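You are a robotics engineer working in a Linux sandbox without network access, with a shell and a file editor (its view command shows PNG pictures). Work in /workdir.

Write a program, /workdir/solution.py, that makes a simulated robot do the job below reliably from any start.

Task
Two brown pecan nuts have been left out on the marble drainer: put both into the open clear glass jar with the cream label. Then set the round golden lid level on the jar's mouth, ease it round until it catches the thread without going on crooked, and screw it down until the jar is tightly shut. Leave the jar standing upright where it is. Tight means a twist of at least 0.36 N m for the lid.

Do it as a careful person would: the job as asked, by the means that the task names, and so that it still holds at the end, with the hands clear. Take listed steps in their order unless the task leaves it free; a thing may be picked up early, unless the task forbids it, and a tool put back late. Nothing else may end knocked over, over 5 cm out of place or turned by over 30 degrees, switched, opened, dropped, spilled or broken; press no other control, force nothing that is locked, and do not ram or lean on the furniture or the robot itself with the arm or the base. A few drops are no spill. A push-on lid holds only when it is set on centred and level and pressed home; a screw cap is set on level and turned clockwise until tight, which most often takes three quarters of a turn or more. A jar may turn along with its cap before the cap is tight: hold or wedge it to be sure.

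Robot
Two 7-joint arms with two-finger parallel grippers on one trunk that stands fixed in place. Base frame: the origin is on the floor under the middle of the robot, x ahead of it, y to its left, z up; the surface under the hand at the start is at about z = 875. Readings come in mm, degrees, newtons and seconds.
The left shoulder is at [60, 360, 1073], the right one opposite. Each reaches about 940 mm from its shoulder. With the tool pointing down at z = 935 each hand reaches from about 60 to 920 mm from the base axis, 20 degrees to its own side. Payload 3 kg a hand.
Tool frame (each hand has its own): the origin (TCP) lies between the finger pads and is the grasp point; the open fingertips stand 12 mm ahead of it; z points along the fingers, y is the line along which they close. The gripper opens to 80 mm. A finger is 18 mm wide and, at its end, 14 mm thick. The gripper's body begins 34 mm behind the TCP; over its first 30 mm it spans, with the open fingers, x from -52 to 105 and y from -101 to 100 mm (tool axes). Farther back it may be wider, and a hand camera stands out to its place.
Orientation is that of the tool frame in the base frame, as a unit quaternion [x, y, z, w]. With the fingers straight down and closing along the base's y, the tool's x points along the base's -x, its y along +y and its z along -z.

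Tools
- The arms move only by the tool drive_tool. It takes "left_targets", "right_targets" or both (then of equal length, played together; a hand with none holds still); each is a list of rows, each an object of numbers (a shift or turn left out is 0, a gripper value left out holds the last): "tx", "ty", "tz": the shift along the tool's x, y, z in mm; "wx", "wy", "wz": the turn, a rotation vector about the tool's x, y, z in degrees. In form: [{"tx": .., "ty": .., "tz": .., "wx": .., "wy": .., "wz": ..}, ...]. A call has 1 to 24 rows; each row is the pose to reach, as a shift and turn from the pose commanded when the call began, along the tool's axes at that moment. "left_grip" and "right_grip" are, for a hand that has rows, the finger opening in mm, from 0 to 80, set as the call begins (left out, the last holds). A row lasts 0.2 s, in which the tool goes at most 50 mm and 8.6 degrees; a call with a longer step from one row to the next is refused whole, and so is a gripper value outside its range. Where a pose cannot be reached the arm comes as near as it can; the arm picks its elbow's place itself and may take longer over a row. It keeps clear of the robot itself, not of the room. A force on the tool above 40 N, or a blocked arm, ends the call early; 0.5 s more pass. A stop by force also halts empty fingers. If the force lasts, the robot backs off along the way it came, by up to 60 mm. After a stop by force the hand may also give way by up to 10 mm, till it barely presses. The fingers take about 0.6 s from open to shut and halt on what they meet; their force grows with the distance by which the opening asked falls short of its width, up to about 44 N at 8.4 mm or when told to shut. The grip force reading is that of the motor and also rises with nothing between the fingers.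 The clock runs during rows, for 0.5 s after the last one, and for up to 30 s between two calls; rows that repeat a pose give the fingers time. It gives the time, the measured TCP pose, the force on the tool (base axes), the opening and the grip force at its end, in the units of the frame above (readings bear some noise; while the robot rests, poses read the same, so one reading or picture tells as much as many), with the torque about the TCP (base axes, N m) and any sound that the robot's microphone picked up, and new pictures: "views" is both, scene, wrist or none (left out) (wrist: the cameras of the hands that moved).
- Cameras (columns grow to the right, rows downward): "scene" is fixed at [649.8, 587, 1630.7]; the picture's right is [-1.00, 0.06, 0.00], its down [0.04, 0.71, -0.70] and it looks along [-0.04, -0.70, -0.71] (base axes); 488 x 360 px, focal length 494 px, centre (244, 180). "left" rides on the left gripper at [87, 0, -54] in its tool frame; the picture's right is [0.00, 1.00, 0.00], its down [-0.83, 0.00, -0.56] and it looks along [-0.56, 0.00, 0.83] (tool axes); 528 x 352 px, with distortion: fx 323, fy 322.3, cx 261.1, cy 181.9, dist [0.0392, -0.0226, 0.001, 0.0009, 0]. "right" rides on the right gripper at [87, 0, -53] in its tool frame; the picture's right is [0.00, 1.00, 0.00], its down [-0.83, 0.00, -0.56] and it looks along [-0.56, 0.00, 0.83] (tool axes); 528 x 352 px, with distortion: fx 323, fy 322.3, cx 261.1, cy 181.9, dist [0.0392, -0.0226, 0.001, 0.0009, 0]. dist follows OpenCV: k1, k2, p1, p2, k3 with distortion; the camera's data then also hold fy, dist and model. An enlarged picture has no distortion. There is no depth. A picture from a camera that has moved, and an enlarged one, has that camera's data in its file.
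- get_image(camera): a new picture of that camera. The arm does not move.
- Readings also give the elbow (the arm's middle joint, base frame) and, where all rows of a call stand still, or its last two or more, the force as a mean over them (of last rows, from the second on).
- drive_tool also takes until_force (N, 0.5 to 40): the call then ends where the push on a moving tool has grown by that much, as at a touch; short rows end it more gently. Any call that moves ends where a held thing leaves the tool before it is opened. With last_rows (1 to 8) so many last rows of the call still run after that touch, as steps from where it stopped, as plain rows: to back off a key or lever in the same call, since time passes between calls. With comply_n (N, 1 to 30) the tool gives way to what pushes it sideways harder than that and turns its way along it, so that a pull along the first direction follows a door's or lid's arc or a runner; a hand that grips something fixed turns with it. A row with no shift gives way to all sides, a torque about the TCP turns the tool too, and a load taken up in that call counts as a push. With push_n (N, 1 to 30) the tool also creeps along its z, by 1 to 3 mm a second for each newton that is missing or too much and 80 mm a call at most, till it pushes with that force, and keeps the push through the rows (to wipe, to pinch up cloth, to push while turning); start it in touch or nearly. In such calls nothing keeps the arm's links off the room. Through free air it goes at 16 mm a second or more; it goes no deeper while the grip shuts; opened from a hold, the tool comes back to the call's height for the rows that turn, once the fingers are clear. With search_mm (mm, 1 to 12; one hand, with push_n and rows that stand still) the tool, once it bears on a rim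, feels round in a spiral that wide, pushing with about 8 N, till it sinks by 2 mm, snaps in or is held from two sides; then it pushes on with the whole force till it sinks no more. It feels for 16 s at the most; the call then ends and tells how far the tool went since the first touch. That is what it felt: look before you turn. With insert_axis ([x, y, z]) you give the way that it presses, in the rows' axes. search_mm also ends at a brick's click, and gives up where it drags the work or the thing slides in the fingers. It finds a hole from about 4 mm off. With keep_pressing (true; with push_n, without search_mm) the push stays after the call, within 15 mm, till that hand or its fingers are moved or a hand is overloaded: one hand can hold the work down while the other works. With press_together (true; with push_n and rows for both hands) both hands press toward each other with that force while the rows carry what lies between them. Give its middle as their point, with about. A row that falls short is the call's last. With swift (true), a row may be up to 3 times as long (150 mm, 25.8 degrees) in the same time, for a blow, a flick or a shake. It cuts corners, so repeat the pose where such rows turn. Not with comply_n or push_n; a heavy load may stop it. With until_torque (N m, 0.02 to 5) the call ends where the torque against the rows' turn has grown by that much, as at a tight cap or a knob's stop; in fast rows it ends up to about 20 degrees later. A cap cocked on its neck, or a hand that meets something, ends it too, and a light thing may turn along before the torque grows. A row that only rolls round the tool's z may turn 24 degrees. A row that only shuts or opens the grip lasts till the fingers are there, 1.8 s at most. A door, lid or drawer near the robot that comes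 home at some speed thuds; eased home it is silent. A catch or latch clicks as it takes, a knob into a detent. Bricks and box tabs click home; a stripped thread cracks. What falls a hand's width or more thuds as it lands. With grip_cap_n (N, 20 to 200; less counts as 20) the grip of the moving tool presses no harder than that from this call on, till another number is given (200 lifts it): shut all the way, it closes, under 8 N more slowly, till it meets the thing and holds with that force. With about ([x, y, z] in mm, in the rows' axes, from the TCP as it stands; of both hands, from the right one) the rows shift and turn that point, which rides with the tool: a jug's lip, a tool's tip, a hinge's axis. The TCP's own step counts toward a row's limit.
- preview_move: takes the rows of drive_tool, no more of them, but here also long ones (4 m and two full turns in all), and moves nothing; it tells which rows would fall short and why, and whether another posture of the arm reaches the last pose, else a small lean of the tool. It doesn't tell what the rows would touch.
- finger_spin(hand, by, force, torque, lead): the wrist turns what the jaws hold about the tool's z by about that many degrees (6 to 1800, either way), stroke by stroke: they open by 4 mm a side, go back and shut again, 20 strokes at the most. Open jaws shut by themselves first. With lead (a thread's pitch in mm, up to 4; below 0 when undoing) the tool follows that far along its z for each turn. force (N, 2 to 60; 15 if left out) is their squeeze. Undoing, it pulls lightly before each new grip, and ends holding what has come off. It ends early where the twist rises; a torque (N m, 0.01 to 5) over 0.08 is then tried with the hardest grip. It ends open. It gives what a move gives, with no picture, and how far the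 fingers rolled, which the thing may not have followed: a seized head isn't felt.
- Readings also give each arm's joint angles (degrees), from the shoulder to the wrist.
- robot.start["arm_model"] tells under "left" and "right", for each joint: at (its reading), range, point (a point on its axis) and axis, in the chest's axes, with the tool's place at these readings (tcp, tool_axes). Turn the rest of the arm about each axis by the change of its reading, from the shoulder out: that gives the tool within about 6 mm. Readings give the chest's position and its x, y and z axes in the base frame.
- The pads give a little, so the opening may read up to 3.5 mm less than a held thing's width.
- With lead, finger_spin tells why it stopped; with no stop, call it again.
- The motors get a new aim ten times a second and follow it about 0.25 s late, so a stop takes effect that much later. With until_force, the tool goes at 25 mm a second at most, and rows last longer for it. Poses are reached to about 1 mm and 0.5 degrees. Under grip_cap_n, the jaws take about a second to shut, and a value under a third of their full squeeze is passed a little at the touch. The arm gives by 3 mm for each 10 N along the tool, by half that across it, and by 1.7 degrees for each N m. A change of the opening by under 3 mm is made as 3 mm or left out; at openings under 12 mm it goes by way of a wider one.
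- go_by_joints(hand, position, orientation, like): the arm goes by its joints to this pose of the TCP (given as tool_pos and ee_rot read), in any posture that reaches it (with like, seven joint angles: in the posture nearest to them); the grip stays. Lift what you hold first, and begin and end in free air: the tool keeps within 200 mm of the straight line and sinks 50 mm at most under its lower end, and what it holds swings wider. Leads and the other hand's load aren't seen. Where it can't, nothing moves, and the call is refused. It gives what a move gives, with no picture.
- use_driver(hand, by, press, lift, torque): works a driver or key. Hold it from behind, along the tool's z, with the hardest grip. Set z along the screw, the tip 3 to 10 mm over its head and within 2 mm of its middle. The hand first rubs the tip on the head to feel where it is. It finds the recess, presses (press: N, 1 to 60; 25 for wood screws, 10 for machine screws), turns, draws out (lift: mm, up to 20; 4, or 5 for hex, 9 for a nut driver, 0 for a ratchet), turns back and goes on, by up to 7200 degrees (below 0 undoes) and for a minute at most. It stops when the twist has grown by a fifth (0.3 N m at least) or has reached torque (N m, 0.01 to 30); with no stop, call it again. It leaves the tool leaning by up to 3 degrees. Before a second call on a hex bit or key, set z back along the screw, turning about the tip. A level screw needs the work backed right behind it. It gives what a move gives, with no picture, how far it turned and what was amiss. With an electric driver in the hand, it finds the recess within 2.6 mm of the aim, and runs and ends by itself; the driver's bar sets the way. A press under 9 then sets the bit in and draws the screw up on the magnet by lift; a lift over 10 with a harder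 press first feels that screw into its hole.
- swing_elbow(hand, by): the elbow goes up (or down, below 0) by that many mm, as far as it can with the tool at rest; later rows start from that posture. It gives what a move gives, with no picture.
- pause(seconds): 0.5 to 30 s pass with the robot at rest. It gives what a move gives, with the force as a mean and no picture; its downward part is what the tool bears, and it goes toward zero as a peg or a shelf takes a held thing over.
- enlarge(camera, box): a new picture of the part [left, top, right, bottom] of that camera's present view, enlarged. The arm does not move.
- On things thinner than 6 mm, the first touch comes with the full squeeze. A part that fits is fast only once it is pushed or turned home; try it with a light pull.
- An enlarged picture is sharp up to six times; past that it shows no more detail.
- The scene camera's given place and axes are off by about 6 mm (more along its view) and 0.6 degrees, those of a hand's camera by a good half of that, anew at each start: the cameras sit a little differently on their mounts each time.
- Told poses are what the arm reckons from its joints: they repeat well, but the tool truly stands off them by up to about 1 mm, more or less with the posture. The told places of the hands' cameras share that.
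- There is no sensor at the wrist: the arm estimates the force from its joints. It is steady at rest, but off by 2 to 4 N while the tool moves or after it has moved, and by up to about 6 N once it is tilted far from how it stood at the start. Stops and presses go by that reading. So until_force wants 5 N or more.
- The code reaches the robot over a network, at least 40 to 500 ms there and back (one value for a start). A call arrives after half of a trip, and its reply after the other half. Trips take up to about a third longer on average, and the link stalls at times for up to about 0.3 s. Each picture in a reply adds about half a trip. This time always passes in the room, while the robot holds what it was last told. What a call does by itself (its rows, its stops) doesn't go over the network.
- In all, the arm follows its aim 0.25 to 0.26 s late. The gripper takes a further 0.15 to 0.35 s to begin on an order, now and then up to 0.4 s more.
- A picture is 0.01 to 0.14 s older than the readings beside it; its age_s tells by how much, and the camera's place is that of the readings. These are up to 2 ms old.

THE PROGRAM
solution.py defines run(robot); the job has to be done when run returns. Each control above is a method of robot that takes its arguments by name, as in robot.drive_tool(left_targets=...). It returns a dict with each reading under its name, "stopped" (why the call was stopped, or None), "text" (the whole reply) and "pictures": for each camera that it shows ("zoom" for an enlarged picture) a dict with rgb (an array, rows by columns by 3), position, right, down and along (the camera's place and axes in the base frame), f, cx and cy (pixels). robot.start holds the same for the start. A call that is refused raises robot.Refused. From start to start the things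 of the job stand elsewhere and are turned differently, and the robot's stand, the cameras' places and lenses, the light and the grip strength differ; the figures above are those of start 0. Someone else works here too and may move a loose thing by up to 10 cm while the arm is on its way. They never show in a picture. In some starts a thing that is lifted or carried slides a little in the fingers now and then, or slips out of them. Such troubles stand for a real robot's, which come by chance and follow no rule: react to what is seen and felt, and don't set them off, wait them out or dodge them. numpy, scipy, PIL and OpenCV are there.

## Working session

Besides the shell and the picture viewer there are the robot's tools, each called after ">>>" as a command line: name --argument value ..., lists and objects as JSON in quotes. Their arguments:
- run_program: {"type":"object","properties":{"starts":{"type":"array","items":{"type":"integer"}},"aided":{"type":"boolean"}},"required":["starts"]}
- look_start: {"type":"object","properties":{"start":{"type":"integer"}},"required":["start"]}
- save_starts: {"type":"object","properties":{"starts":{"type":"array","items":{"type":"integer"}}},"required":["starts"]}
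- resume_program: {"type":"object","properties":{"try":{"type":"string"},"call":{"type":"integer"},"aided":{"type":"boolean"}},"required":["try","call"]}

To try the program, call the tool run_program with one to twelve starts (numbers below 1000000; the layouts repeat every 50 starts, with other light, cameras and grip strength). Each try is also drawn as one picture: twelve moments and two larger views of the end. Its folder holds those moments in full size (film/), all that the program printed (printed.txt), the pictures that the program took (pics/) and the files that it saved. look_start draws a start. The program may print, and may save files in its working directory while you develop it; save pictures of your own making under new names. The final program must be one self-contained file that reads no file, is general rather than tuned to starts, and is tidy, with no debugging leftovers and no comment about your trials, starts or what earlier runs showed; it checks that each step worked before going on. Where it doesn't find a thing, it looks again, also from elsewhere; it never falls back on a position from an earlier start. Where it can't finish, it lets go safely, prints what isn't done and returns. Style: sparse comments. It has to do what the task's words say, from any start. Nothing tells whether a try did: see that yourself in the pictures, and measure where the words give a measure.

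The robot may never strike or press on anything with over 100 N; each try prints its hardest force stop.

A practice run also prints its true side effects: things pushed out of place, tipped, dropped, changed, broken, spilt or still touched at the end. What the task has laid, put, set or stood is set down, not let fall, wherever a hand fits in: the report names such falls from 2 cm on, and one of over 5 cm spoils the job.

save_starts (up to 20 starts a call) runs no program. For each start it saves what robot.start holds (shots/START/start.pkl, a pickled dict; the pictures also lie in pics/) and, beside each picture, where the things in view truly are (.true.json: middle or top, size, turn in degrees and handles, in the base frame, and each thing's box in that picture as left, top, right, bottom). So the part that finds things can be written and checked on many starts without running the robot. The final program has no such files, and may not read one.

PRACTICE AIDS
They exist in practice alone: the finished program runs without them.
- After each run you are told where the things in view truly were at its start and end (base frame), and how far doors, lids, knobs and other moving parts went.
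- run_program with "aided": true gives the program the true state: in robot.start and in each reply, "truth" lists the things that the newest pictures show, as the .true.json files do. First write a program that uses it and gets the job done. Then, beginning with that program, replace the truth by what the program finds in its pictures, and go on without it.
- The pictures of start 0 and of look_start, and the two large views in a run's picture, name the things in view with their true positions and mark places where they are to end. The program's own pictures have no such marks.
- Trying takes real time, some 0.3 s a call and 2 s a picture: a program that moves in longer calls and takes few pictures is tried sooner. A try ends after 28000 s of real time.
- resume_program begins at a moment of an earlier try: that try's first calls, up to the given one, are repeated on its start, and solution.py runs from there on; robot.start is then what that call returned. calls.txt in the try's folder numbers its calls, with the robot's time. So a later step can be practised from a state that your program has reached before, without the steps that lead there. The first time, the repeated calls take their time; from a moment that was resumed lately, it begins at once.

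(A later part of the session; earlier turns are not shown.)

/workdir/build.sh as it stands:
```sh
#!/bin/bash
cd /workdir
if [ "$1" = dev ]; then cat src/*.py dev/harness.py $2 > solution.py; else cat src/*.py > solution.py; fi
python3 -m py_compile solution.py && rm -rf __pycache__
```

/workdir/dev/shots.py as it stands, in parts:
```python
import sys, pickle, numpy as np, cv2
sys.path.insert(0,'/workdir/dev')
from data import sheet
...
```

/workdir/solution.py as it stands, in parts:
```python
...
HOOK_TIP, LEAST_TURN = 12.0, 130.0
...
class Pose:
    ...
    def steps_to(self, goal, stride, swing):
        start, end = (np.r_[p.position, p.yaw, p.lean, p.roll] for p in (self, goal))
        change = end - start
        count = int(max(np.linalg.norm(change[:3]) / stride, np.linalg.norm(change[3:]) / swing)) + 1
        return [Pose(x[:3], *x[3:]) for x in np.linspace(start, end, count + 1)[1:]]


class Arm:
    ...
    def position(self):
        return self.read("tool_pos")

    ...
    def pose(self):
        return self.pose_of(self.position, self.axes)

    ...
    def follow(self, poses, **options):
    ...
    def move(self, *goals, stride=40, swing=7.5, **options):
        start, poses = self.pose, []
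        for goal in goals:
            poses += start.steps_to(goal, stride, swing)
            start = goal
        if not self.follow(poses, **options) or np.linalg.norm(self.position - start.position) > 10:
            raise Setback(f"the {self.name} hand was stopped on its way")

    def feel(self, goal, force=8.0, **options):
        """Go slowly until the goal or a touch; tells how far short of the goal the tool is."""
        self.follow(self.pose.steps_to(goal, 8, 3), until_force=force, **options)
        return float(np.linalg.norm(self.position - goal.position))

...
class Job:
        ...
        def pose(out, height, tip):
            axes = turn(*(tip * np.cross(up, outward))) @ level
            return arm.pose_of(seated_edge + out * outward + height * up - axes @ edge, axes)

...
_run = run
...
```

```bash
cd /workdir; cat src/d_job.py
```

```text
# ---------------------------------------------------------------- the job

class Job:
    def __init__(self, robot):
        self.link = Link(robot)
        self.arms = [Arm(self.link, "left"), Arm(self.link, "right")]
        self.corner = self.jar = self.lid = self.taken_at = None
        self.nuts, self.grasps_tried = [], []
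        self.nuts_in, self.nuts_expected, self.counted = 0, 0, True
        self.lid_on = self.tight = False
        self.turned = 0.0

    def other(self, arm):
        return self.arms[1 - self.arms.index(arm)]

    def arm_by_jar(self):
        self.find_jar()
        return self.arms[0 if self.jar.centre[1] > 0 else 1]

    # Finding things

    def area(self):
        return COUNTER if self.corner is None else np.array(DRAINER) + self.corner[:2, None]

    def seat(self):
        """Where the lid's middle is when it sits on the jar's neck."""
        return self.jar.centre + (SEATED_Z - TABLE_Z - RING_H) * self.jar.normal

    def spot_jar(self, view):
        jar = find_ring(view, self.area())
        if self.jar and (jar is None or apart(jar.centre, self.jar.centre) < 5):
            known = replace(jar, axes=self.jar.axes) if jar else self.jar
            jar = fit(view, known, [3, 3, 1, 0.1, 0.1, 0], (5, 3))
        return jar if jar and jar.seen > 0.4 else None

    def look(self, arm):
        """Take a picture and note what it shows; gives the view and the things seen in it."""
        view = arm.look()
        if self.corner is None:
            self.corner = find_cloth_corner(view)
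        cap = find_cap(view, self.area()) if self.lid_on else None
        if cap:
            self.jar = replace(cap, kind="ring", centre=at_height(cap.centre, TABLE_Z + RING_H))
            return view, [cap]
        jar = self.spot_jar(view)
        self.jar, self.lid_on = jar or self.jar, self.lid_on and not (jar and jar.seen > 0.8)
        lid = None if self.lid_on or arm.load == "lid" else find_lid(view, self.area())
        self.lid = lid or self.lid
        nuts = [nut for nut in find_nuts(view, self.area())
                if all(apart(nut.centre, t.centre) > JAR_R for t in (self.jar, lid) if t)
                and clearance(nut.centre[None], self.fixtures()) > 5]
        older = [old for old in self.nuts if all(apart(old.centre, n.centre) > 20 for n in nuts)]
        self.nuts = (sorted(nuts, key=lambda n: -n.seen) + older)[:2 - self.nuts_in]
        return view, [thing for thing in (jar, lid, *nuts) if thing]

    def search(self, what, found):
        """Look from one place after another until found() holds."""
        arms = [arm for arm in self.arms if arm.load] or self.arms
        for (x, y, z, yaw), arm in product(LOOKOUTS, arms):
            if found():
                return
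            lookout = Pose(np.array([x, y * arm.side, z], float), -yaw * arm.side)
            self.travel(arm, self.free_pose(arm, lookout))
            self.look(arm)
        if not found():
            raise Setback(f"{what} could not be found")

    def find_jar(self):
        self.search("the jar", lambda: self.jar and self.corner is not None)

    def over_jar(self, arm, z, yaw, lean=0.0, point=(0, 0, 0), leans=(0, 12, -12, 24, -24)):
        """Bring a point of the hand over the jar, following the jar if it was moved; gives the last view."""
        for _ in range(6):
            self.find_jar()
            target = at_height(self.jar.centre, z)
            self.travel(arm, self.free_pose(arm, Pose(target, yaw, lean), point, leans))
            view, things = self.look(arm)
            if not any(thing.kind == "ring" for thing in things):
                self.jar = None
            elif apart(self.jar.centre, target) < 12:
                return view
        raise Setback("the jar could not be reached")

    def get_ready(self):
        for arm in self.arms:
            if not arm.calibrated:
                views = [self.over_jar(arm, CARRY_Z + 15, -yaw * arm.side) for yaw in (170, 85, 0)]
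                mount, ring = calibrate(views, self.jar)
                if ring.seen < 0.7 or np.abs(mount[:3]).max() > 15:
                    raise Setback(f"the {arm.name} camera's views of the jar disagree")
                arm.mount, arm.calibrated, self.jar = mount, True, ring

    # Moving about

    def fixtures(self, boxes=FIXTURES):
        if self.corner is None:
            return []
        return [block(*(np.array(ranges) + self.corner[:, None])) for ranges in boxes]

    def obstacles(self, but=None):
        blocks = self.fixtures()
        if self.jar:
            top = RIM_Z + 8 * self.lid_on
            blocks += [column(self.jar.centre, JAR_R, RIM_Z - 20), column(self.jar.centre, LID_R + 1, top)]
        if self.lid and self.lid is not but:
            blocks.append(column(self.lid.centre, LID_R, self.lid.centre[2] + LID_H / 2))
        for nut in self.nuts:
            if nut is not but:
                blocks += [column(nut.centre + along * nut.axes[:, 0], NUT_AXES[1], TABLE_Z + 25)
                           for along in (-9, 0, 9)]
        return blocks

    def free_pose(self, arm, wanted, point=(0, 0, 0), leans=(0,)):
        """The most similar pose in reach and clear of things that has this point of the hand there."""
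        hand, blocks = box_points(HAND + finger_boxes(80)), self.obstacles()
        for yaw, lean in sorted(product(range(-270, 271, 10), leans), key=lambda c: abs(c[0]) + 4 * abs(c[1])):
            pose = Pose(wanted.position, wanted.yaw + yaw, wanted.lean + lean)
            pose = pose.at(pose.place(-np.array(point)))
            points = pose.place(hand)
            if arm.reaches(pose) and min(clearance(points, blocks), clearance(points - 45 * UP, self.fixtures())) > 10:
                return pose
        raise Setback(f"the {arm.name} hand has no room to work in")

    def park(self, arm):
        """Draw an arm back to its own side, with its elbow upright."""
        spot = Pose(np.array([330.0, 440.0 * arm.side, 1200.0]))
        if arm.sideways:
            arm.move(arm.pose.at_z(1170))
        elif np.linalg.norm(arm.position - spot.position) > 20:
            self.route(arm, spot)
        if arm.sideways or arm.swivel > 18:
            arm.change_posture(spot, UPRIGHT_JOINTS)

    def travel(self, arm, goal, opening=80):
        self.park(self.other(arm))
        if arm.sideways or (arm.swivel > 28 and not arm.load and apart(arm.position, goal.position) > 90):
            self.park(arm)
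        self.route(arm, goal, opening)

    def route(self, arm, goal, opening=80):
        """Go to a pose above the things, by a way that keeps clear of those along the wall."""
        self.rise(arm)
        start = arm.pose
        hand, blocks = box_points(HAND + finger_boxes(80)), self.obstacles()
        room = min(12, *(clearance(pose.place(hand), blocks) - 1 for pose in (start, goal)))
        for limit in (None, -110, -150, -220):
            way = [goal]
            if limit:
                way = [pose.at(np.minimum(pose.position, [self.corner[0] + limit, np.inf, np.inf]))
                       for pose in (start, goal)] + way
            poses = [pose for a, b in zip([start] + way, way) for pose in a.steps_to(b, 15, 8)]
            if all(clearance(pose.place(hand), blocks) >= room for pose in poses):
                return arm.move(*way, grip=None if arm.load else opening)
        raise Setback("no clear way was found")

    def rise(self, arm):
        if arm.position[2] < CARRY_Z - 6:
            pose = arm.pose
            arm.move(pose.at_z(CARRY_Z) if pose.position[2] > RIM_Z else pose.back_to(CARRY_Z), stride=20)

    # Picking up

    def grasps(self, thing):
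        """Ways to take a thing: arm, pose, opening, and how awkward that is."""
        if thing.kind == "lid":
            ways = [(yaw, 80, 0.0) for yaw in range(0, 360, 15)]
        else:
            ways = [(thing.yaw + quarter * 90 + off, 62 if quarter % 2 else 46,
                     0.4 * abs(off) + 9 * (quarter % 2))
                    for quarter in range(4) for off in (0, -6, 6, -12, 12)]
        for arm, (yaw, opening, cost), lean in product(self.arms, ways, (0, 6, 12, 18, 24, -8, -16)):
            low = arm.yaw_range(thing.centre)[0]
            pose = Pose(thing.centre, (yaw - low) % 360 + low, lean).tips_at(TABLE_Z + 3)
            if clearance(pose.place(box_points(finger_boxes(opening))), self.fixtures([CLOTH])) < 2:
                pose, cost = pose.tips_at(TABLE_Z + 7), cost + 14
            if arm.reaches(pose) and arm.reaches(pose.back_to(CARRY_Z)):
                cost += abs(lean) * (0.6 if thing.kind == "lid" else 0.3)
                cost += 0.015 * abs(pose.yaw - arm.pose.yaw) + 0.01 * apart(arm.position, thing.centre)
                cost += 0.02 * max(0, -arm.side * thing.centre[1])
                cost += 0.5 * max(0, arm.stretch(Pose(at_height(self.jar.centre, CARRY_Z))) - REACH + 30)
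                yield arm, pose, opening, cost

    def plan_grasp(self, thing, failed):
        """Choose the grasp that keeps the hand best clear of everything else."""
        best, least, blocks = None, np.inf, self.obstacles(but=thing)
        for arm, pose, opening, cost in sorted(self.grasps(thing), key=lambda grasp: grasp[3]):
            if cost >= least:
                break
            hand = box_points(HAND + finger_boxes(opening))
            room = min(clearance(pose.back(way).place(hand), blocks) for way in (0, 45, 90, 140))
            cost += 2.5 * max(0, 14 - room)
            cost += 8 * sum(used is arm and abs(old.yaw - pose.yaw) < 40
                            and apart(old.position, pose.position) < 15 for used, old in failed)
            if room > 1 and cost < least:
                best, least = (arm, pose, opening), cost
        if best is None:
            self.forget(thing)
            raise Setback(f"there is no room to take the {thing.kind}")
        return best

    def forget(self, thing):
        self.nuts = [nut for nut in self.nuts if nut is not thing]
        self.lid = None if thing.kind == "lid" else self.lid

    def look_again(self, arm, thing):
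        view, things = self.look(arm)
        for found in things:
            if found.kind == thing.kind and apart(found.centre, thing.centre) < 20:
                return found
        if thing.kind == "nut":
            found = fit(view, thing, [4, 4, 0.5, 0, 0, 15])
            if found.seen > 0.55:
                self.nuts = [found if nut is thing else nut for nut in self.nuts]
                return found
        if thing.kind == "nut" or thing is self.lid:
            self.forget(thing)
        raise Setback(f"the {thing.kind} is no longer where it was")

    def pick(self, thing):
        """Take a nut or the lid and lift it; gives the arm, and the thing as it lies in the tool frame."""
        failed = list(self.grasps_tried)
        for _ in range(4):
            arm, grasp, opening = self.plan_grasp(thing, failed)
            self.grasps_tried = failed + [(arm, grasp)]
            hover = grasp.back_to(CARRY_Z)
            self.travel(arm, hover, opening)
            thing = self.look_again(arm, thing)
            chosen, grasp, wanted = self.plan_grasp(thing, failed)
            if chosen is arm and wanted == opening and abs(grasp.yaw - hover.yaw) < 20:
                break
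        else:
            raise Setback(f"no steady way to take the {thing.kind} was found")
        self.travel(arm, grasp.back_to(CARRY_Z), opening)
        if arm.feel(grasp.back(45)) > 4:
            raise Setback(f"the hand met something above the {thing.kind}")
        found = self.look_again(arm, thing)
        if apart(found.centre, thing.centre) > 6:
            raise Setback(f"the {thing.kind} has been moved")
        grasp = grasp.at(at_height(found.centre, grasp.position[2]))
        arm.settle(grasp.back(45))
        self.forget(found)
        if arm.feel(grasp) > 5:
            raise Setback(f"the hand met something beside the {thing.kind}")
        arm.shut(200 if thing.kind == "lid" else 20)
        least, most = (63, 71) if thing.kind == "lid" else (16, 42)
        if not least < arm.width < most:
            arm.open(opening)
            raise Setback(f"the fingers missed the {thing.kind}")
        arm.load, self.taken_at = thing.kind, arm.pose
        if thing.kind == "lid":
            found = replace(found, axes=turn(0, 0, arm.pose.yaw))
        held = arm.in_tool_frame(found)
        held.centre[1] = 0.0
        self.counted = self.counted and thing.kind != "nut"
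        self.rise(arm)
        return arm, held

    # The nuts

    def count_nuts(self):
        """Look straight down into the jar."""
        arm = self.arm_by_jar()
        view = self.over_jar(arm, RIM_Z + 160, arm.pose.yaw, -18, CAMERA, leans=(0,))
        points = plane(around(self.jar.centre, JAR_R), TABLE_Z + 16, 1.0)
        inside = np.linalg.norm((points - self.jar.centre)[..., :2], axis=-1) < JAR_R - 2
        area = np.sum(view.from_above(view.nut_colour(), points) * inside)
        share = area / (np.pi * NUT_AXES[0] * NUT_AXES[1])
        self.nuts_in, self.counted = int(share > 0.45) + int(share > 1.4), True

    def put_nut_in(self):
        if not self.counted:
            return self.count_nuts()
        try:
            self.search("a nut", lambda: self.nuts and self.jar)
        except Setback:
            # A nut that was let go in the mouth, and lies nowhere else, is hidden under the other.
            if self.nuts_expected > self.nuts_in > 0:
                self.nuts_in = self.nuts_expected
                return
            self.counted = False
            raise
        arm, _ = self.pick(min(self.nuts, key=lambda nut: apart(nut.centre, self.jar.centre)))
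        for _ in range(3):
            self.over_jar(arm, CARRY_Z, arm.pose.yaw)
            release = arm.pose.at(self.jar.centre).tips_at(RIM_Z + 3)
            arm.settle(release.at_z(CARRY_Z))
            if arm.feel(release) > 5:
                continue
            ring = fit(arm.look(), self.jar, [3, 3, 1, 0.1, 0.1, 0], (5, 3))
            if ring.seen > 0.25 and apart(ring.centre, arm.position) < 5:
                arm.open(arm.width + 12)
                self.nuts_expected = self.nuts_in + 1
                return
        raise Setback("the nut could not be brought into the jar's mouth")

    # The lid

    def hook_on(self, arm, lid):
        """Hook the held lid's lower edge over the neck, draw it in and level it; tells whether it sank."""
        up = self.jar.normal
        level = turn(*between(lid.normal, up)) @ arm.axes
        outward = unit(np.cross(up, level[:, 1]))
        edge = arm.in_tool_frame(lid).centre + (RING_R * outward - LID_H / 2 * up) @ level
        seated_edge = self.seat() + RING_R * outward - LID_H / 2 * up

        def pose(out, height, tip):
            axes = turn(*(tip * np.cross(up, outward))) @ level
            return arm.pose_of(seated_edge + out * outward + height * up - axes @ edge, axes)

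        arm.move(pose(7, 35, HOOK_TIP), pose(7, 17, HOOK_TIP), stride=20)
        arm.settle(pose(7, 17, HOOK_TIP))
        # The touch of the tipped lid on the rim tells how far it has slid in the fingers.
        arm.feel(pose(7, -6, HOOK_TIP), force=6)
        slid = (arm.position - pose(7, 1.5, HOOK_TIP).position) @ up
        if not -4 < slid < 6:
            return False
        arm.move(pose(7, slid + 5, HOOK_TIP), stride=4)
        for out, height, tip in ((-2.5, 5, HOOK_TIP), (-2.5, 5, 0), (-1.5, -9, 0)):
            arm.follow(arm.pose.steps_to(pose(out, height + slid, tip), 4, 2.5), until_force=8)
        return abs((arm.position - pose(0, slid, 0).position) @ up) < 4

    def set_lid_on(self):
        self.search("the lid", lambda: self.lid and self.jar)
        arm, held = self.pick(self.lid)
        view = self.over_jar(arm, CARRY_Z, arm.pose.yaw, arm.pose.lean + HOOK_TIP, (30, 0, 0), leans=(0,))
        lid = fit(view, arm.in_base_frame(held), [2, 0.7, 1, 0.4, 1.2, 0])
        if lid.seen < 0.15:
            raise Setback("the lid has shifted too far in the fingers")
        if not self.hook_on(arm, lid):
            eased = replace(arm.pose, yaw=arm.pose.yaw + 6)
            arm.move(eased, eased.at(eased.position + 15 * self.jar.normal), stride=3)
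            raise Setback("the lid did not sink onto the jar's neck")
        arm.open()
        self.lid_on, self.turned = True, 0.0
        self.rise(arm)
        self.check_lid(arm)

    def check_lid(self, arm):
        """See that the lid still sits on the jar's neck; gives the lid."""
        lid = fit(arm.look(), Thing("cap", self.seat(), self.jar.axes), [3, 3, 1, 0.3, 0.3, 0], (5, 3, 2))
        if lid.seen < 0.55:
            self.jar = None
            raise Setback("the jar with its lid is no longer where it was")
        self.jar = replace(self.jar, centre=self.jar.centre + at_height(lid.centre - self.seat(), 0))
        return lid

    def hold_jar(self, arm):
        """Take the jar by its sides, with the hand's camera tipped back from the lid."""
        self.park(self.other(arm))
        self.park(arm)
        x, y, _ = self.jar.centre
        back = np.clip(x - 350, 55, 90)
        pose = Pose(np.array([x - back, y + 80 * arm.side, 1170]), -180 * arm.side, -93)
        arm.change_posture(pose, SIDEWAYS_JOINTS)
        arm.move(pose.at([x - back, y, 1060]), grip=80)
        for gap in (back, 40, 7):
            lid = self.check_lid(arm)
            x, y, z = lid.centre + (HOLD_Z - lid.centre[2]) * self.jar.normal
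            arm.settle(pose.at([arm.position[0], y, arm.position[2]]))
            if arm.feel(pose.at([x - gap, y, z])) > 4:
                raise Setback("the holding hand met something")
        arm.shut(200)
        if arm.width < 73:
            raise Setback("the fingers missed the jar")

    def stroke(self, arm, angle):
        """Turn the lid clockwise under a light push, in small steps once it resists; gives the twist."""
        arm.shut(200)
        if not 63 < arm.width < 71:
            raise Setback("the fingers missed the lid")
        start, rest, twists = arm.pose.yaw, arm.twist, [0.0]
        rows = [[0, 0, 0, 0, 0, part] for part in np.linspace(0, angle, 17)[1:]]
        if not arm.drive(rows, push_n=6, until_torque=0.3):
            while arm.pose.yaw > start - angle and min(twists[-2:]) < FIRM and sum(np.array(twists) > TIGHT) < 8:
                arm.drive([[0, 0, 0, 0, 0, 3]] * 3)
                twists.append(arm.twist - rest)
        self.turned += start - arm.pose.yaw
        return min(twists[-2:])

    def screw_lid_down(self):
        arm = self.arm_by_jar()
        if not self.lid_on:
            return
        holder = self.other(arm)
        self.hold_jar(holder)
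        above = Pose(at_height(self.jar.centre, 1100), -180 * arm.side)
        low, high = np.clip([above.yaw - 36, above.yaw + 36], *arm.yaw_range(above.position))
        self.route(arm, above)
        arm.move(above.at_z(CARRY_Z + 10), stride=20)
        lid = self.check_lid(arm)
        axes = turn(*between(UP, self.jar.normal)) @ Pose(np.zeros(3), high).axes
        grasp = arm.pose_of(at_height(lid.centre, SEATED_Z + 6), axes)
        arm.settle(grasp.back(25))
        if arm.feel(grasp) > 4:
            raise Setback("the fingers met the lid")
        limit = self.turned + 600
        while self.stroke(arm, high - low) < TIGHT:
            if self.turned > limit:
                raise Setback("the lid turns without getting tight")
            grasp = grasp.at_z(SEATED_Z + 6 - min(3, self.turned / 90))
            arm.open()
            arm.move(grasp)
            arm.settle(grasp, 1.0)
        if self.turned < LEAST_TURN:
            raise Setback("the lid binds early, as on a crossed thread")
        self.tight = True
        self.let_go()
        self.check_lid(holder)

    # Letting go

    def let_go(self):
        """Set down what is held, and get the hands clear."""
        for arm in sorted(self.arms, key=lambda arm: arm.sideways):
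            if arm.load:
                self.travel(arm, self.taken_at.back_to(CARRY_Z))
                arm.feel(self.taken_at)
            if arm.gripping:
                arm.open(min(80, arm.width + 20))
            if not arm.sideways:
                self.rise(arm)
                if self.other(arm).sideways:
                    arm.move(arm.pose.at_z(max(arm.position[2], 1130)))
                    self.park(arm)
            elif arm.position[2] < RIM_Z:
                clear = arm.pose.at([max(arm.position[0] - 75, 350), *arm.position[1:]])
                arm.move(clear, stride=6)
                arm.move(clear.at_z(1060))

    def steps_left(self):
        steps = [(not all(arm.calibrated for arm in self.arms), "finding the jar", self.get_ready),
                 (self.nuts_in < 2, "putting the nuts into the jar", self.put_nut_in),
                 (not self.lid_on, "setting the lid on", self.set_lid_on),
                 (not self.tight, "screwing the lid tight", self.screw_lid_down),
                 (self.jar is None, "seeing that the jar stands upright", self.find_jar)]
        return [(name, step) for due, name, step in steps if due]


def attempt(name, step):
    """Take a step; gives what went wrong, if anything."""
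    try:
        step()
    except Setback as setback:
        print(f"While {name}: {setback}.")
        return str(setback)
    return None


def run(robot):
    job = Job(robot)
    troubles = []
    while job.steps_left():
        trouble = attempt(*job.steps_left()[0])
        if trouble:
            troubles.append(trouble)
            for _ in range(3):
                if not attempt("letting go", job.let_go):
                    break
            if troubles.count(trouble) > 5 or len(troubles) > 14:
                break
    left = [name for name, _ in job.steps_left()]
    print("Not done: " + ", ".join(left) + "." if left else "Both nuts are in the jar and its lid is tight.")
```

```bash
cd /workdir; ls runs | tail -30; ls runs/032_start0 2>/dev/null || ls runs/$(ls runs | grep ^032 | head -1); cat dev/harness.py; ls dev
```

```text
029_start6
029_start7
029_start8
029_start9
030_start19
031_start10
031_start11
031_start12
031_start13
031_start16
031_start17
031_start18
031_start19
031_start50
031_start53
031_start56
031_start59
032_start11
032_start51
032_start52
032_start54
032_start55
032_start57
032_start58
032_start60
032_start62
032_start63
032_start64
032_start65
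033_start19
calls.txt
data.pkl
film
film.png
log.txt
pics
printed.txt
solution.py
track.txt


# ---- development harness
import pickle as _pk, time as _tm, sys as _sys
np.set_printoptions(suppress=True, precision=1, linewidth=220)
_LOG = []
_NAMES = {'ring': 'biscuit jar', 'lid': 'lid', 'cap': 'lid', 'nut': 'pecan nut'}
_STATE = {'link': None, 'where': {}}
def _truth(link, name):
    return [t for t in (link.readings.get('truth') or []) if t.get('name') == name]
def _brief(link, *names):
    return ' '.join('%s(%d,%d,%d y%d t%d)' % (n[:3], *t['centre'], t['yaw'], t['tilt']) for n in names for t in _truth(link, n))
def _err(link, thing):
    T = _truth(link, _NAMES[thing.kind])
    if not T: return '%s@%s(%.2f)' % (thing.kind, thing.centre, thing.seen)
    t = min(T, key=lambda t: apart(t['centre'], thing.centre))
    e = thing.centre - t['centre'] - (39 * thing.normal if thing.kind == 'ring' else 0)
    s = '%s%s(%.2f)' % (thing.kind, e if thing.kind in ('lid', 'cap') else e[:2], thing.seen)
    if thing.kind == 'nut': s += 'y%.0f' % ((thing.yaw - t['yaw'] + 90) % 180 - 90)
    return s + (' !!!' if np.hypot(*e[:2]) > 12 else '')
_call = Link.call
def _c(self, name, **kw):
    _STATE['link'] = self
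    r = _call(self, name, **kw)
    self.n = getattr(self, 'n', 0) + 1
    notes = [l for l in r['text'].split('\n') if not l.startswith(('left_', 'right_', 'chest', 'time', 'left joints', 'right joints', 'picture', 'truth'))]
    if name != 'get_image' and (notes or r.get('stopped')): print('   #%d t=%s' % (self.n, r.get('time')), name, [n[:110] for n in notes])
    now = _brief(self, 'biscuit jar', 'lid', 'pecan nut')
    h = 'left' if 'left_targets' in kw or 'left' in (kw.get('hand'), kw.get('camera')) else 'right'
    _TRACK.append('#%d t=%s %s %s %s w%s %s' % (self.n, r.get('time'), name[:5], h[0], np.round(self.readings[h+'_tool_pos']), self.readings[h+'_grip_width'], now))
    if name == 'get_image':
        _LOG.append(dict(n=self.n, hand=h, pic=r['pictures'][h], truth=r.get('truth'), pos=self.readings[h+'_tool_pos'], rot=self.readings[h+'_ee_rot'], width=self.readings[h+'_grip_width']))
    return r
_TRACK = []
Link.call = _c
_armlook = Arm.look
def _al(self):
    v = _armlook(self); _LOG[-1].update(mount=self.mount.copy(), load=self.load); return v
Arm.look = _al
_look = Job.look
def _l(self, arm):
    view, things = _look(self, arm)
    _LOG[-1].update(corner=self.corner)
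    p = arm.pose
    print('#%d t=%s look %s %s y%.0f l%.0f w%.0f q3 %d:' % (self.link.n, self.link.readings['time'], arm.name[0], p.position.round(), p.yaw, p.lean, arm.width, arm.swivel), *[_err(self.link, t) for t in things])
    return view, things
Job.look = _l
def _wrap(cls, name, show):
    f = getattr(cls, name)
    def g(self, *a, **k):
        r = f(self, *a, **k)
        text = show(self, r, *a)
        if text is not None: print('  ', name, *text)
        return r
    setattr(cls, name, g)
_fit = fit
def fit(view, guess, *a, **k):
    r = _fit(view, guess, *a, **k)
    who = _sys._getframe(1).f_code.co_name
    if who in ('set_lid_on', 'check_lid', 'put_nut_in', 'look_again'):
        print('   #%d fit in' % _STATE['link'].n, who, _err(_STATE['link'], r), 'moved', (r.centre - guess.centre) @ guess.axes, 'tilt', between(UP, r.normal)[:2])
    return r
_wrap(Job, 'get_ready', lambda s, r: ([arm.mount[:3] for arm in s.arms], _err(s.link, s.jar), between(UP, s.jar.normal)))
_wrap(Job, 'plan_grasp', lambda s, r, t, f: (r[0].name, r[1].position, round(r[1].yaw), r[1].lean, r[2], 'room %.1f' % clearance(r[1].place(box_points(HAND + finger_boxes(r[2]))), s.obstacles(but=t))))
_wrap(Job, 'count_nuts', lambda s, r: (s.nuts_in, round(float(_STATE['share']), 2)))
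_fa = View.from_above
def _fa2(self, image, points):
    r = _fa(self, image, points)
    if _sys._getframe(1).f_code.co_name == 'count_nuts': _STATE['share'] = np.sum(r * _sys._getframe(1).f_locals['inside']) / (np.pi * 220)
    return r
View.from_above = _fa2
_wrap(Job, 'hook_on', lambda s, r, arm, lid: (r, arm.position, 'lean %.0f' % arm.pose.lean, _brief(s.link, 'lid', 'biscuit jar')))
_wrap(Arm, 'follow', lambda s, r, poses: ('hook', r, (s.position - poses[-1].position) @ s.axes, s.read('force') @ s.axes, _brief(s.link, 'lid', 'biscuit jar')) if 'hook_on' in (_sys._getframe(2).f_code.co_name, _sys._getframe(4).f_code.co_name) else None)
_wrap(Job, 'stroke', lambda s, r, arm, a: ('twist %.2f turned %.0f' % (r, s.turned), arm.position, _brief(s.link, 'lid', 'biscuit jar')))
_wrap(Arm, 'shut', lambda s, r, f: (s.name, s.position, s.width, float(s.read('finger_force'))))
_wrap(Arm, 'change_posture', lambda s, r, *a: (s.name, s.position.round(), s.read('joint angles').round()))
_wrap(Arm, 'feel', lambda s, r, goal, *a: ('lid', s.position - goal.position, _brief(s.link, 'lid', 'biscuit jar')) if s.load == 'lid' else None)
_wrap(Arm, 'drive', lambda s, r, rows: ('y%.0f' % s.pose.yaw, 'F', s.read('force'), 'Tz %.2f' % s.twist, 'other %.2f' % s.link.readings[('right' if s.side > 0 else 'left') + '_wrist_torque'][2], _brief(s.link, 'lid', 'biscuit jar')) if _sys._getframe(2).f_code.co_name in ('stroke', 'unscrew') else None)
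_run = run
def run(robot, body=None):
    import io, contextlib
    t = _tm.process_time(); w = _tm.time(); out = io.StringIO()
    try:
        with contextlib.redirect_stdout(out): (body or _run)(robot)
    finally:
        open('log.txt', 'w').write(out.getvalue())
        open('track.txt', 'w').write('\n'.join(_TRACK))
        lines = out.getvalue().split('\n')
        for l in [l for l in lines if l[:1].isalpha()] + [l for l in lines if ' stroke ' in l][-1:]: print(l[:200])
        print('seat tries %d cpu %.1f wall %.0f' % (sum(' hook_on ' in l for l in lines), _tm.process_time() - t, _tm.time() - w))
        _pk.dump(_LOG, open('data.pkl', 'wb'))
base.py
cam.py
collect.py
data.py
disturb.py
e1.py
e10.py
e11.py
e12.py
e13.py
e14.py
e15.py
e16.py
e17.py
e18.py
e19.py
e2.py
e3.py
e4.py
e5.py
e6.py
e7.py
e8.py
e9.py
harness.py
jarmoves.py
kin.py
last.sh
mont.py
offline.py
shots.py
slides.py
src_v1
sub.py
```

```bash
cd /workdir; cat src/*.py > /tmp/cur.py; diff <(sed '/^# ---- development harness/,$d' runs/032_start11/solution.py) /tmp/cur.py; cat dev/sub.py; cat dev/e17.py; cat dev/e19.py
```

```text
904,906c904,912
<         for waypoint in ((7, 4, HOOK_TIP), (-2.5, 4, HOOK_TIP), (-2.5, 4, 0), (-1.5, -9, 0)):
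<             arm.follow(arm.pose.steps_to(pose(*waypoint), 4, 2.5), until_force=8)
<         return abs(arm.position[2] - pose(0, 0, 0).position[2]) < 5
---
>         # The touch of the tipped lid on the rim tells how far it has slid in the fingers.
>         arm.feel(pose(7, -6, HOOK_TIP), force=6)
>         slid = (arm.position - pose(7, 1.5, HOOK_TIP).position) @ up
>         if not -4 < slid < 6:
>             return False
>         arm.move(pose(7, slid + 5, HOOK_TIP), stride=4)
>         for out, height, tip in ((-2.5, 5, HOOK_TIP), (-2.5, 5, 0), (-1.5, -9, 0)):
>             arm.follow(arm.pose.steps_to(pose(out, height + slid, tip), 4, 2.5), until_force=8)
>         return abs((arm.position - pose(0, slid, 0).position) @ up) < 4
1049,1050d1054
< 
< 
def sub(path, a, b):
    path='/workdir/'+path
    s=open(path).read(); assert s.count(a)==1, (path, a, s.count(a)); open(path,'w').write(s.replace(a,b))
A='src/a_head.py'; B='src/b_see.py'; C='src/c_move.py'; J='src/d_job.py'; H='dev/harness.py'

_main = run
def body(robot):
    job = Job(robot)
    L, R = job.arms
    arm = R
    arm.mount = np.array(MOUNT); arm.calibrated = True; arm.load = 'lid'; arm.gripping = True
    job.corner = np.array([747., -193, 0]); job.nuts_in = 2
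    job.jar = Thing('ring', np.array([479., -41.5, 968]), turn(0.5, 2, 0))
    held = Thing('lid', np.array([0, 0, 7.5]), DOWN.copy())
    lean0 = arm.pose.lean
    def attempt(dx, dy, dz):
        view = job.over_jar(arm, CARRY_Z, 150, lean0 + HOOK_TIP, (30, 0, 0), leans=(0,))
        lid = fit(view, arm.in_base_frame(held), [2, 0.7, 1, 0.4, 1.2, 0])
        print(' fit', _err(job.link, lid), _err(job.link, job.jar), 'rot', between(arm.in_base_frame(held).normal, lid.normal) @ arm.axes, _brief(job.link, 'lid', 'biscuit jar'))
        lid = replace(lid, centre=lid.centre - arm.axes @ [dx, dy, -dz])
        ok = job.hook_on(arm, lid)
        arm.look()
        print('T', dx, dy, dz, ok, 'lean %.0f' % arm.pose.lean, arm.position, _brief(job.link, 'lid', 'biscuit jar'))
        p = arm.pose
        q = replace(p, yaw=p.yaw + 6)
        arm.move(q, stride=3); arm.move(q.at(q.position + 15 * job.jar.normal), stride=3)
    for d in ((0, 0, 0), (-2, 0, -4), (0, 2, 0), (0, -2, 0), (2.5, 0, 0), (0, 1.5, -3), (-2, -1.5, -2), (1, 1, 2)): attempt(*d)
def run(robot): _main(robot, body)
MOUNT = [0.0136591924533985, -0.7612337320035636, 1.7356192632397314, 0.08517617214219586, -0.02071857988157338, -0.02004695551403912]

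# Pretend that things were moved: spoil the program's belief at chosen moments.
_main = run
def body(robot):
    seed = int(abs(robot.start['left_tool_pos'][0] * 10 + robot.start['right_tool_pos'][1] * 70))
    rng = np.random.default_rng(seed)
    def shift():
        a = rng.uniform(0, 2 * np.pi); return rng.uniform(15, 100) * np.array([np.cos(a), np.sin(a), 0])
    used = set()
    def once(key):
        if key in used: return False
        used.add(key); return True
    _pick, _hold, _over = Job.pick, Job.hold_jar, Job.over_jar
    def pick(self, thing):
        if once(thing.kind):
            d = shift(); thing.centre = thing.centre + d; print('Spoil', thing.kind, d)
        r = _pick(self, thing)
        if once('jar' + thing.kind):
            d = shift(); self.jar.centre = self.jar.centre + d; print('Spoil jar with', thing.kind, d)
        return r
    def hold(self, arm):
        if once('hold'):
            d = shift(); self.jar.centre = self.jar.centre + d; print('Spoil jar before hold', d)
        return _hold(self, arm)
    Job.pick, Job.hold_jar = pick, hold
    _run(robot)
def run(robot): _main(robot, body)
```

```bash
cd /workdir; python3 - <<'E'
import sys
sys.path.insert(0,'/workdir/dev'); from sub import *
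sub(J, '''        # The touch of the tipped lid on the rim tells how far it has slid in the fingers.
        arm.feel(pose(7, -6, HOOK_TIP), force=6)
        slid = (arm.position - pose(7, 1.5, HOOK_TIP).position) @ up
        if not -4 < slid < 6:
            return False
        arm.move(pose(7, slid + 5, HOOK_TIP), stride=4)
        for out, height, tip in ((-2.5, 5, HOOK_TIP), (-2.5, 5, 0), (-1.5, -9, 0)):
            arm.follow(arm.pose.steps_to(pose(out, height + slid, tip), 4, 2.5), until_force=8)
        return abs((arm.position - pose(0, slid, 0).position) @ up) < 4
''', '''        for waypoint in ((7, 4, HOOK_TIP), (-2.5, 4, HOOK_TIP), (-2.5, 4, 0), (-1.5, -9, 0)):
            arm.follow(arm.pose.steps_to(pose(*waypoint), 4, 2.5), until_force=8)
        return abs(arm.position[2] - pose(0, 0, 0).position[2]) < 5
''')
E
cat src/*.py > /tmp/cur.py; diff <(sed '/^# ---- development harness/,$d' runs/032_start11/solution.py) /tmp/cur.py
cat > dev/e20.py <<'E'

# Exercise the recovery paths: a failed seating, a nut hidden under the other, a slip.
_main = run
def body(robot):
    seed = int(abs(robot.start['left_tool_pos'][0] * 10 + robot.start['right_tool_pos'][1] * 70))
    rng = np.random.default_rng(seed)
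    used = set()
    def once(key):
        if key in used: return False
        used.add(key); return True
    _hook, _count = Job.hook_on, Job.count_nuts
    def hook(self, arm, lid):
        if once('hook'):
            d = [[0, 6, 0], [0, -6, 0], [8, 0, 0], [-8, 0, 0]][rng.integers(4)]
            print('Spoil hook', d)
            lid = replace(lid, centre=lid.centre + arm.axes @ d)
        return _hook(self, arm, lid)
    def count(self):
        _count(self)
        if self.nuts_in == 2 and rng.random() < 0.5 and once('count'):
            print('Spoil count'); self.nuts_in = 1
    Job.hook_on, Job.count_nuts = hook, count
    _run(robot)
def run(robot): _main(robot, body)
E
./build.sh dev dev/e20.py
```

```text
1049,1050d1048
< 
< 
```

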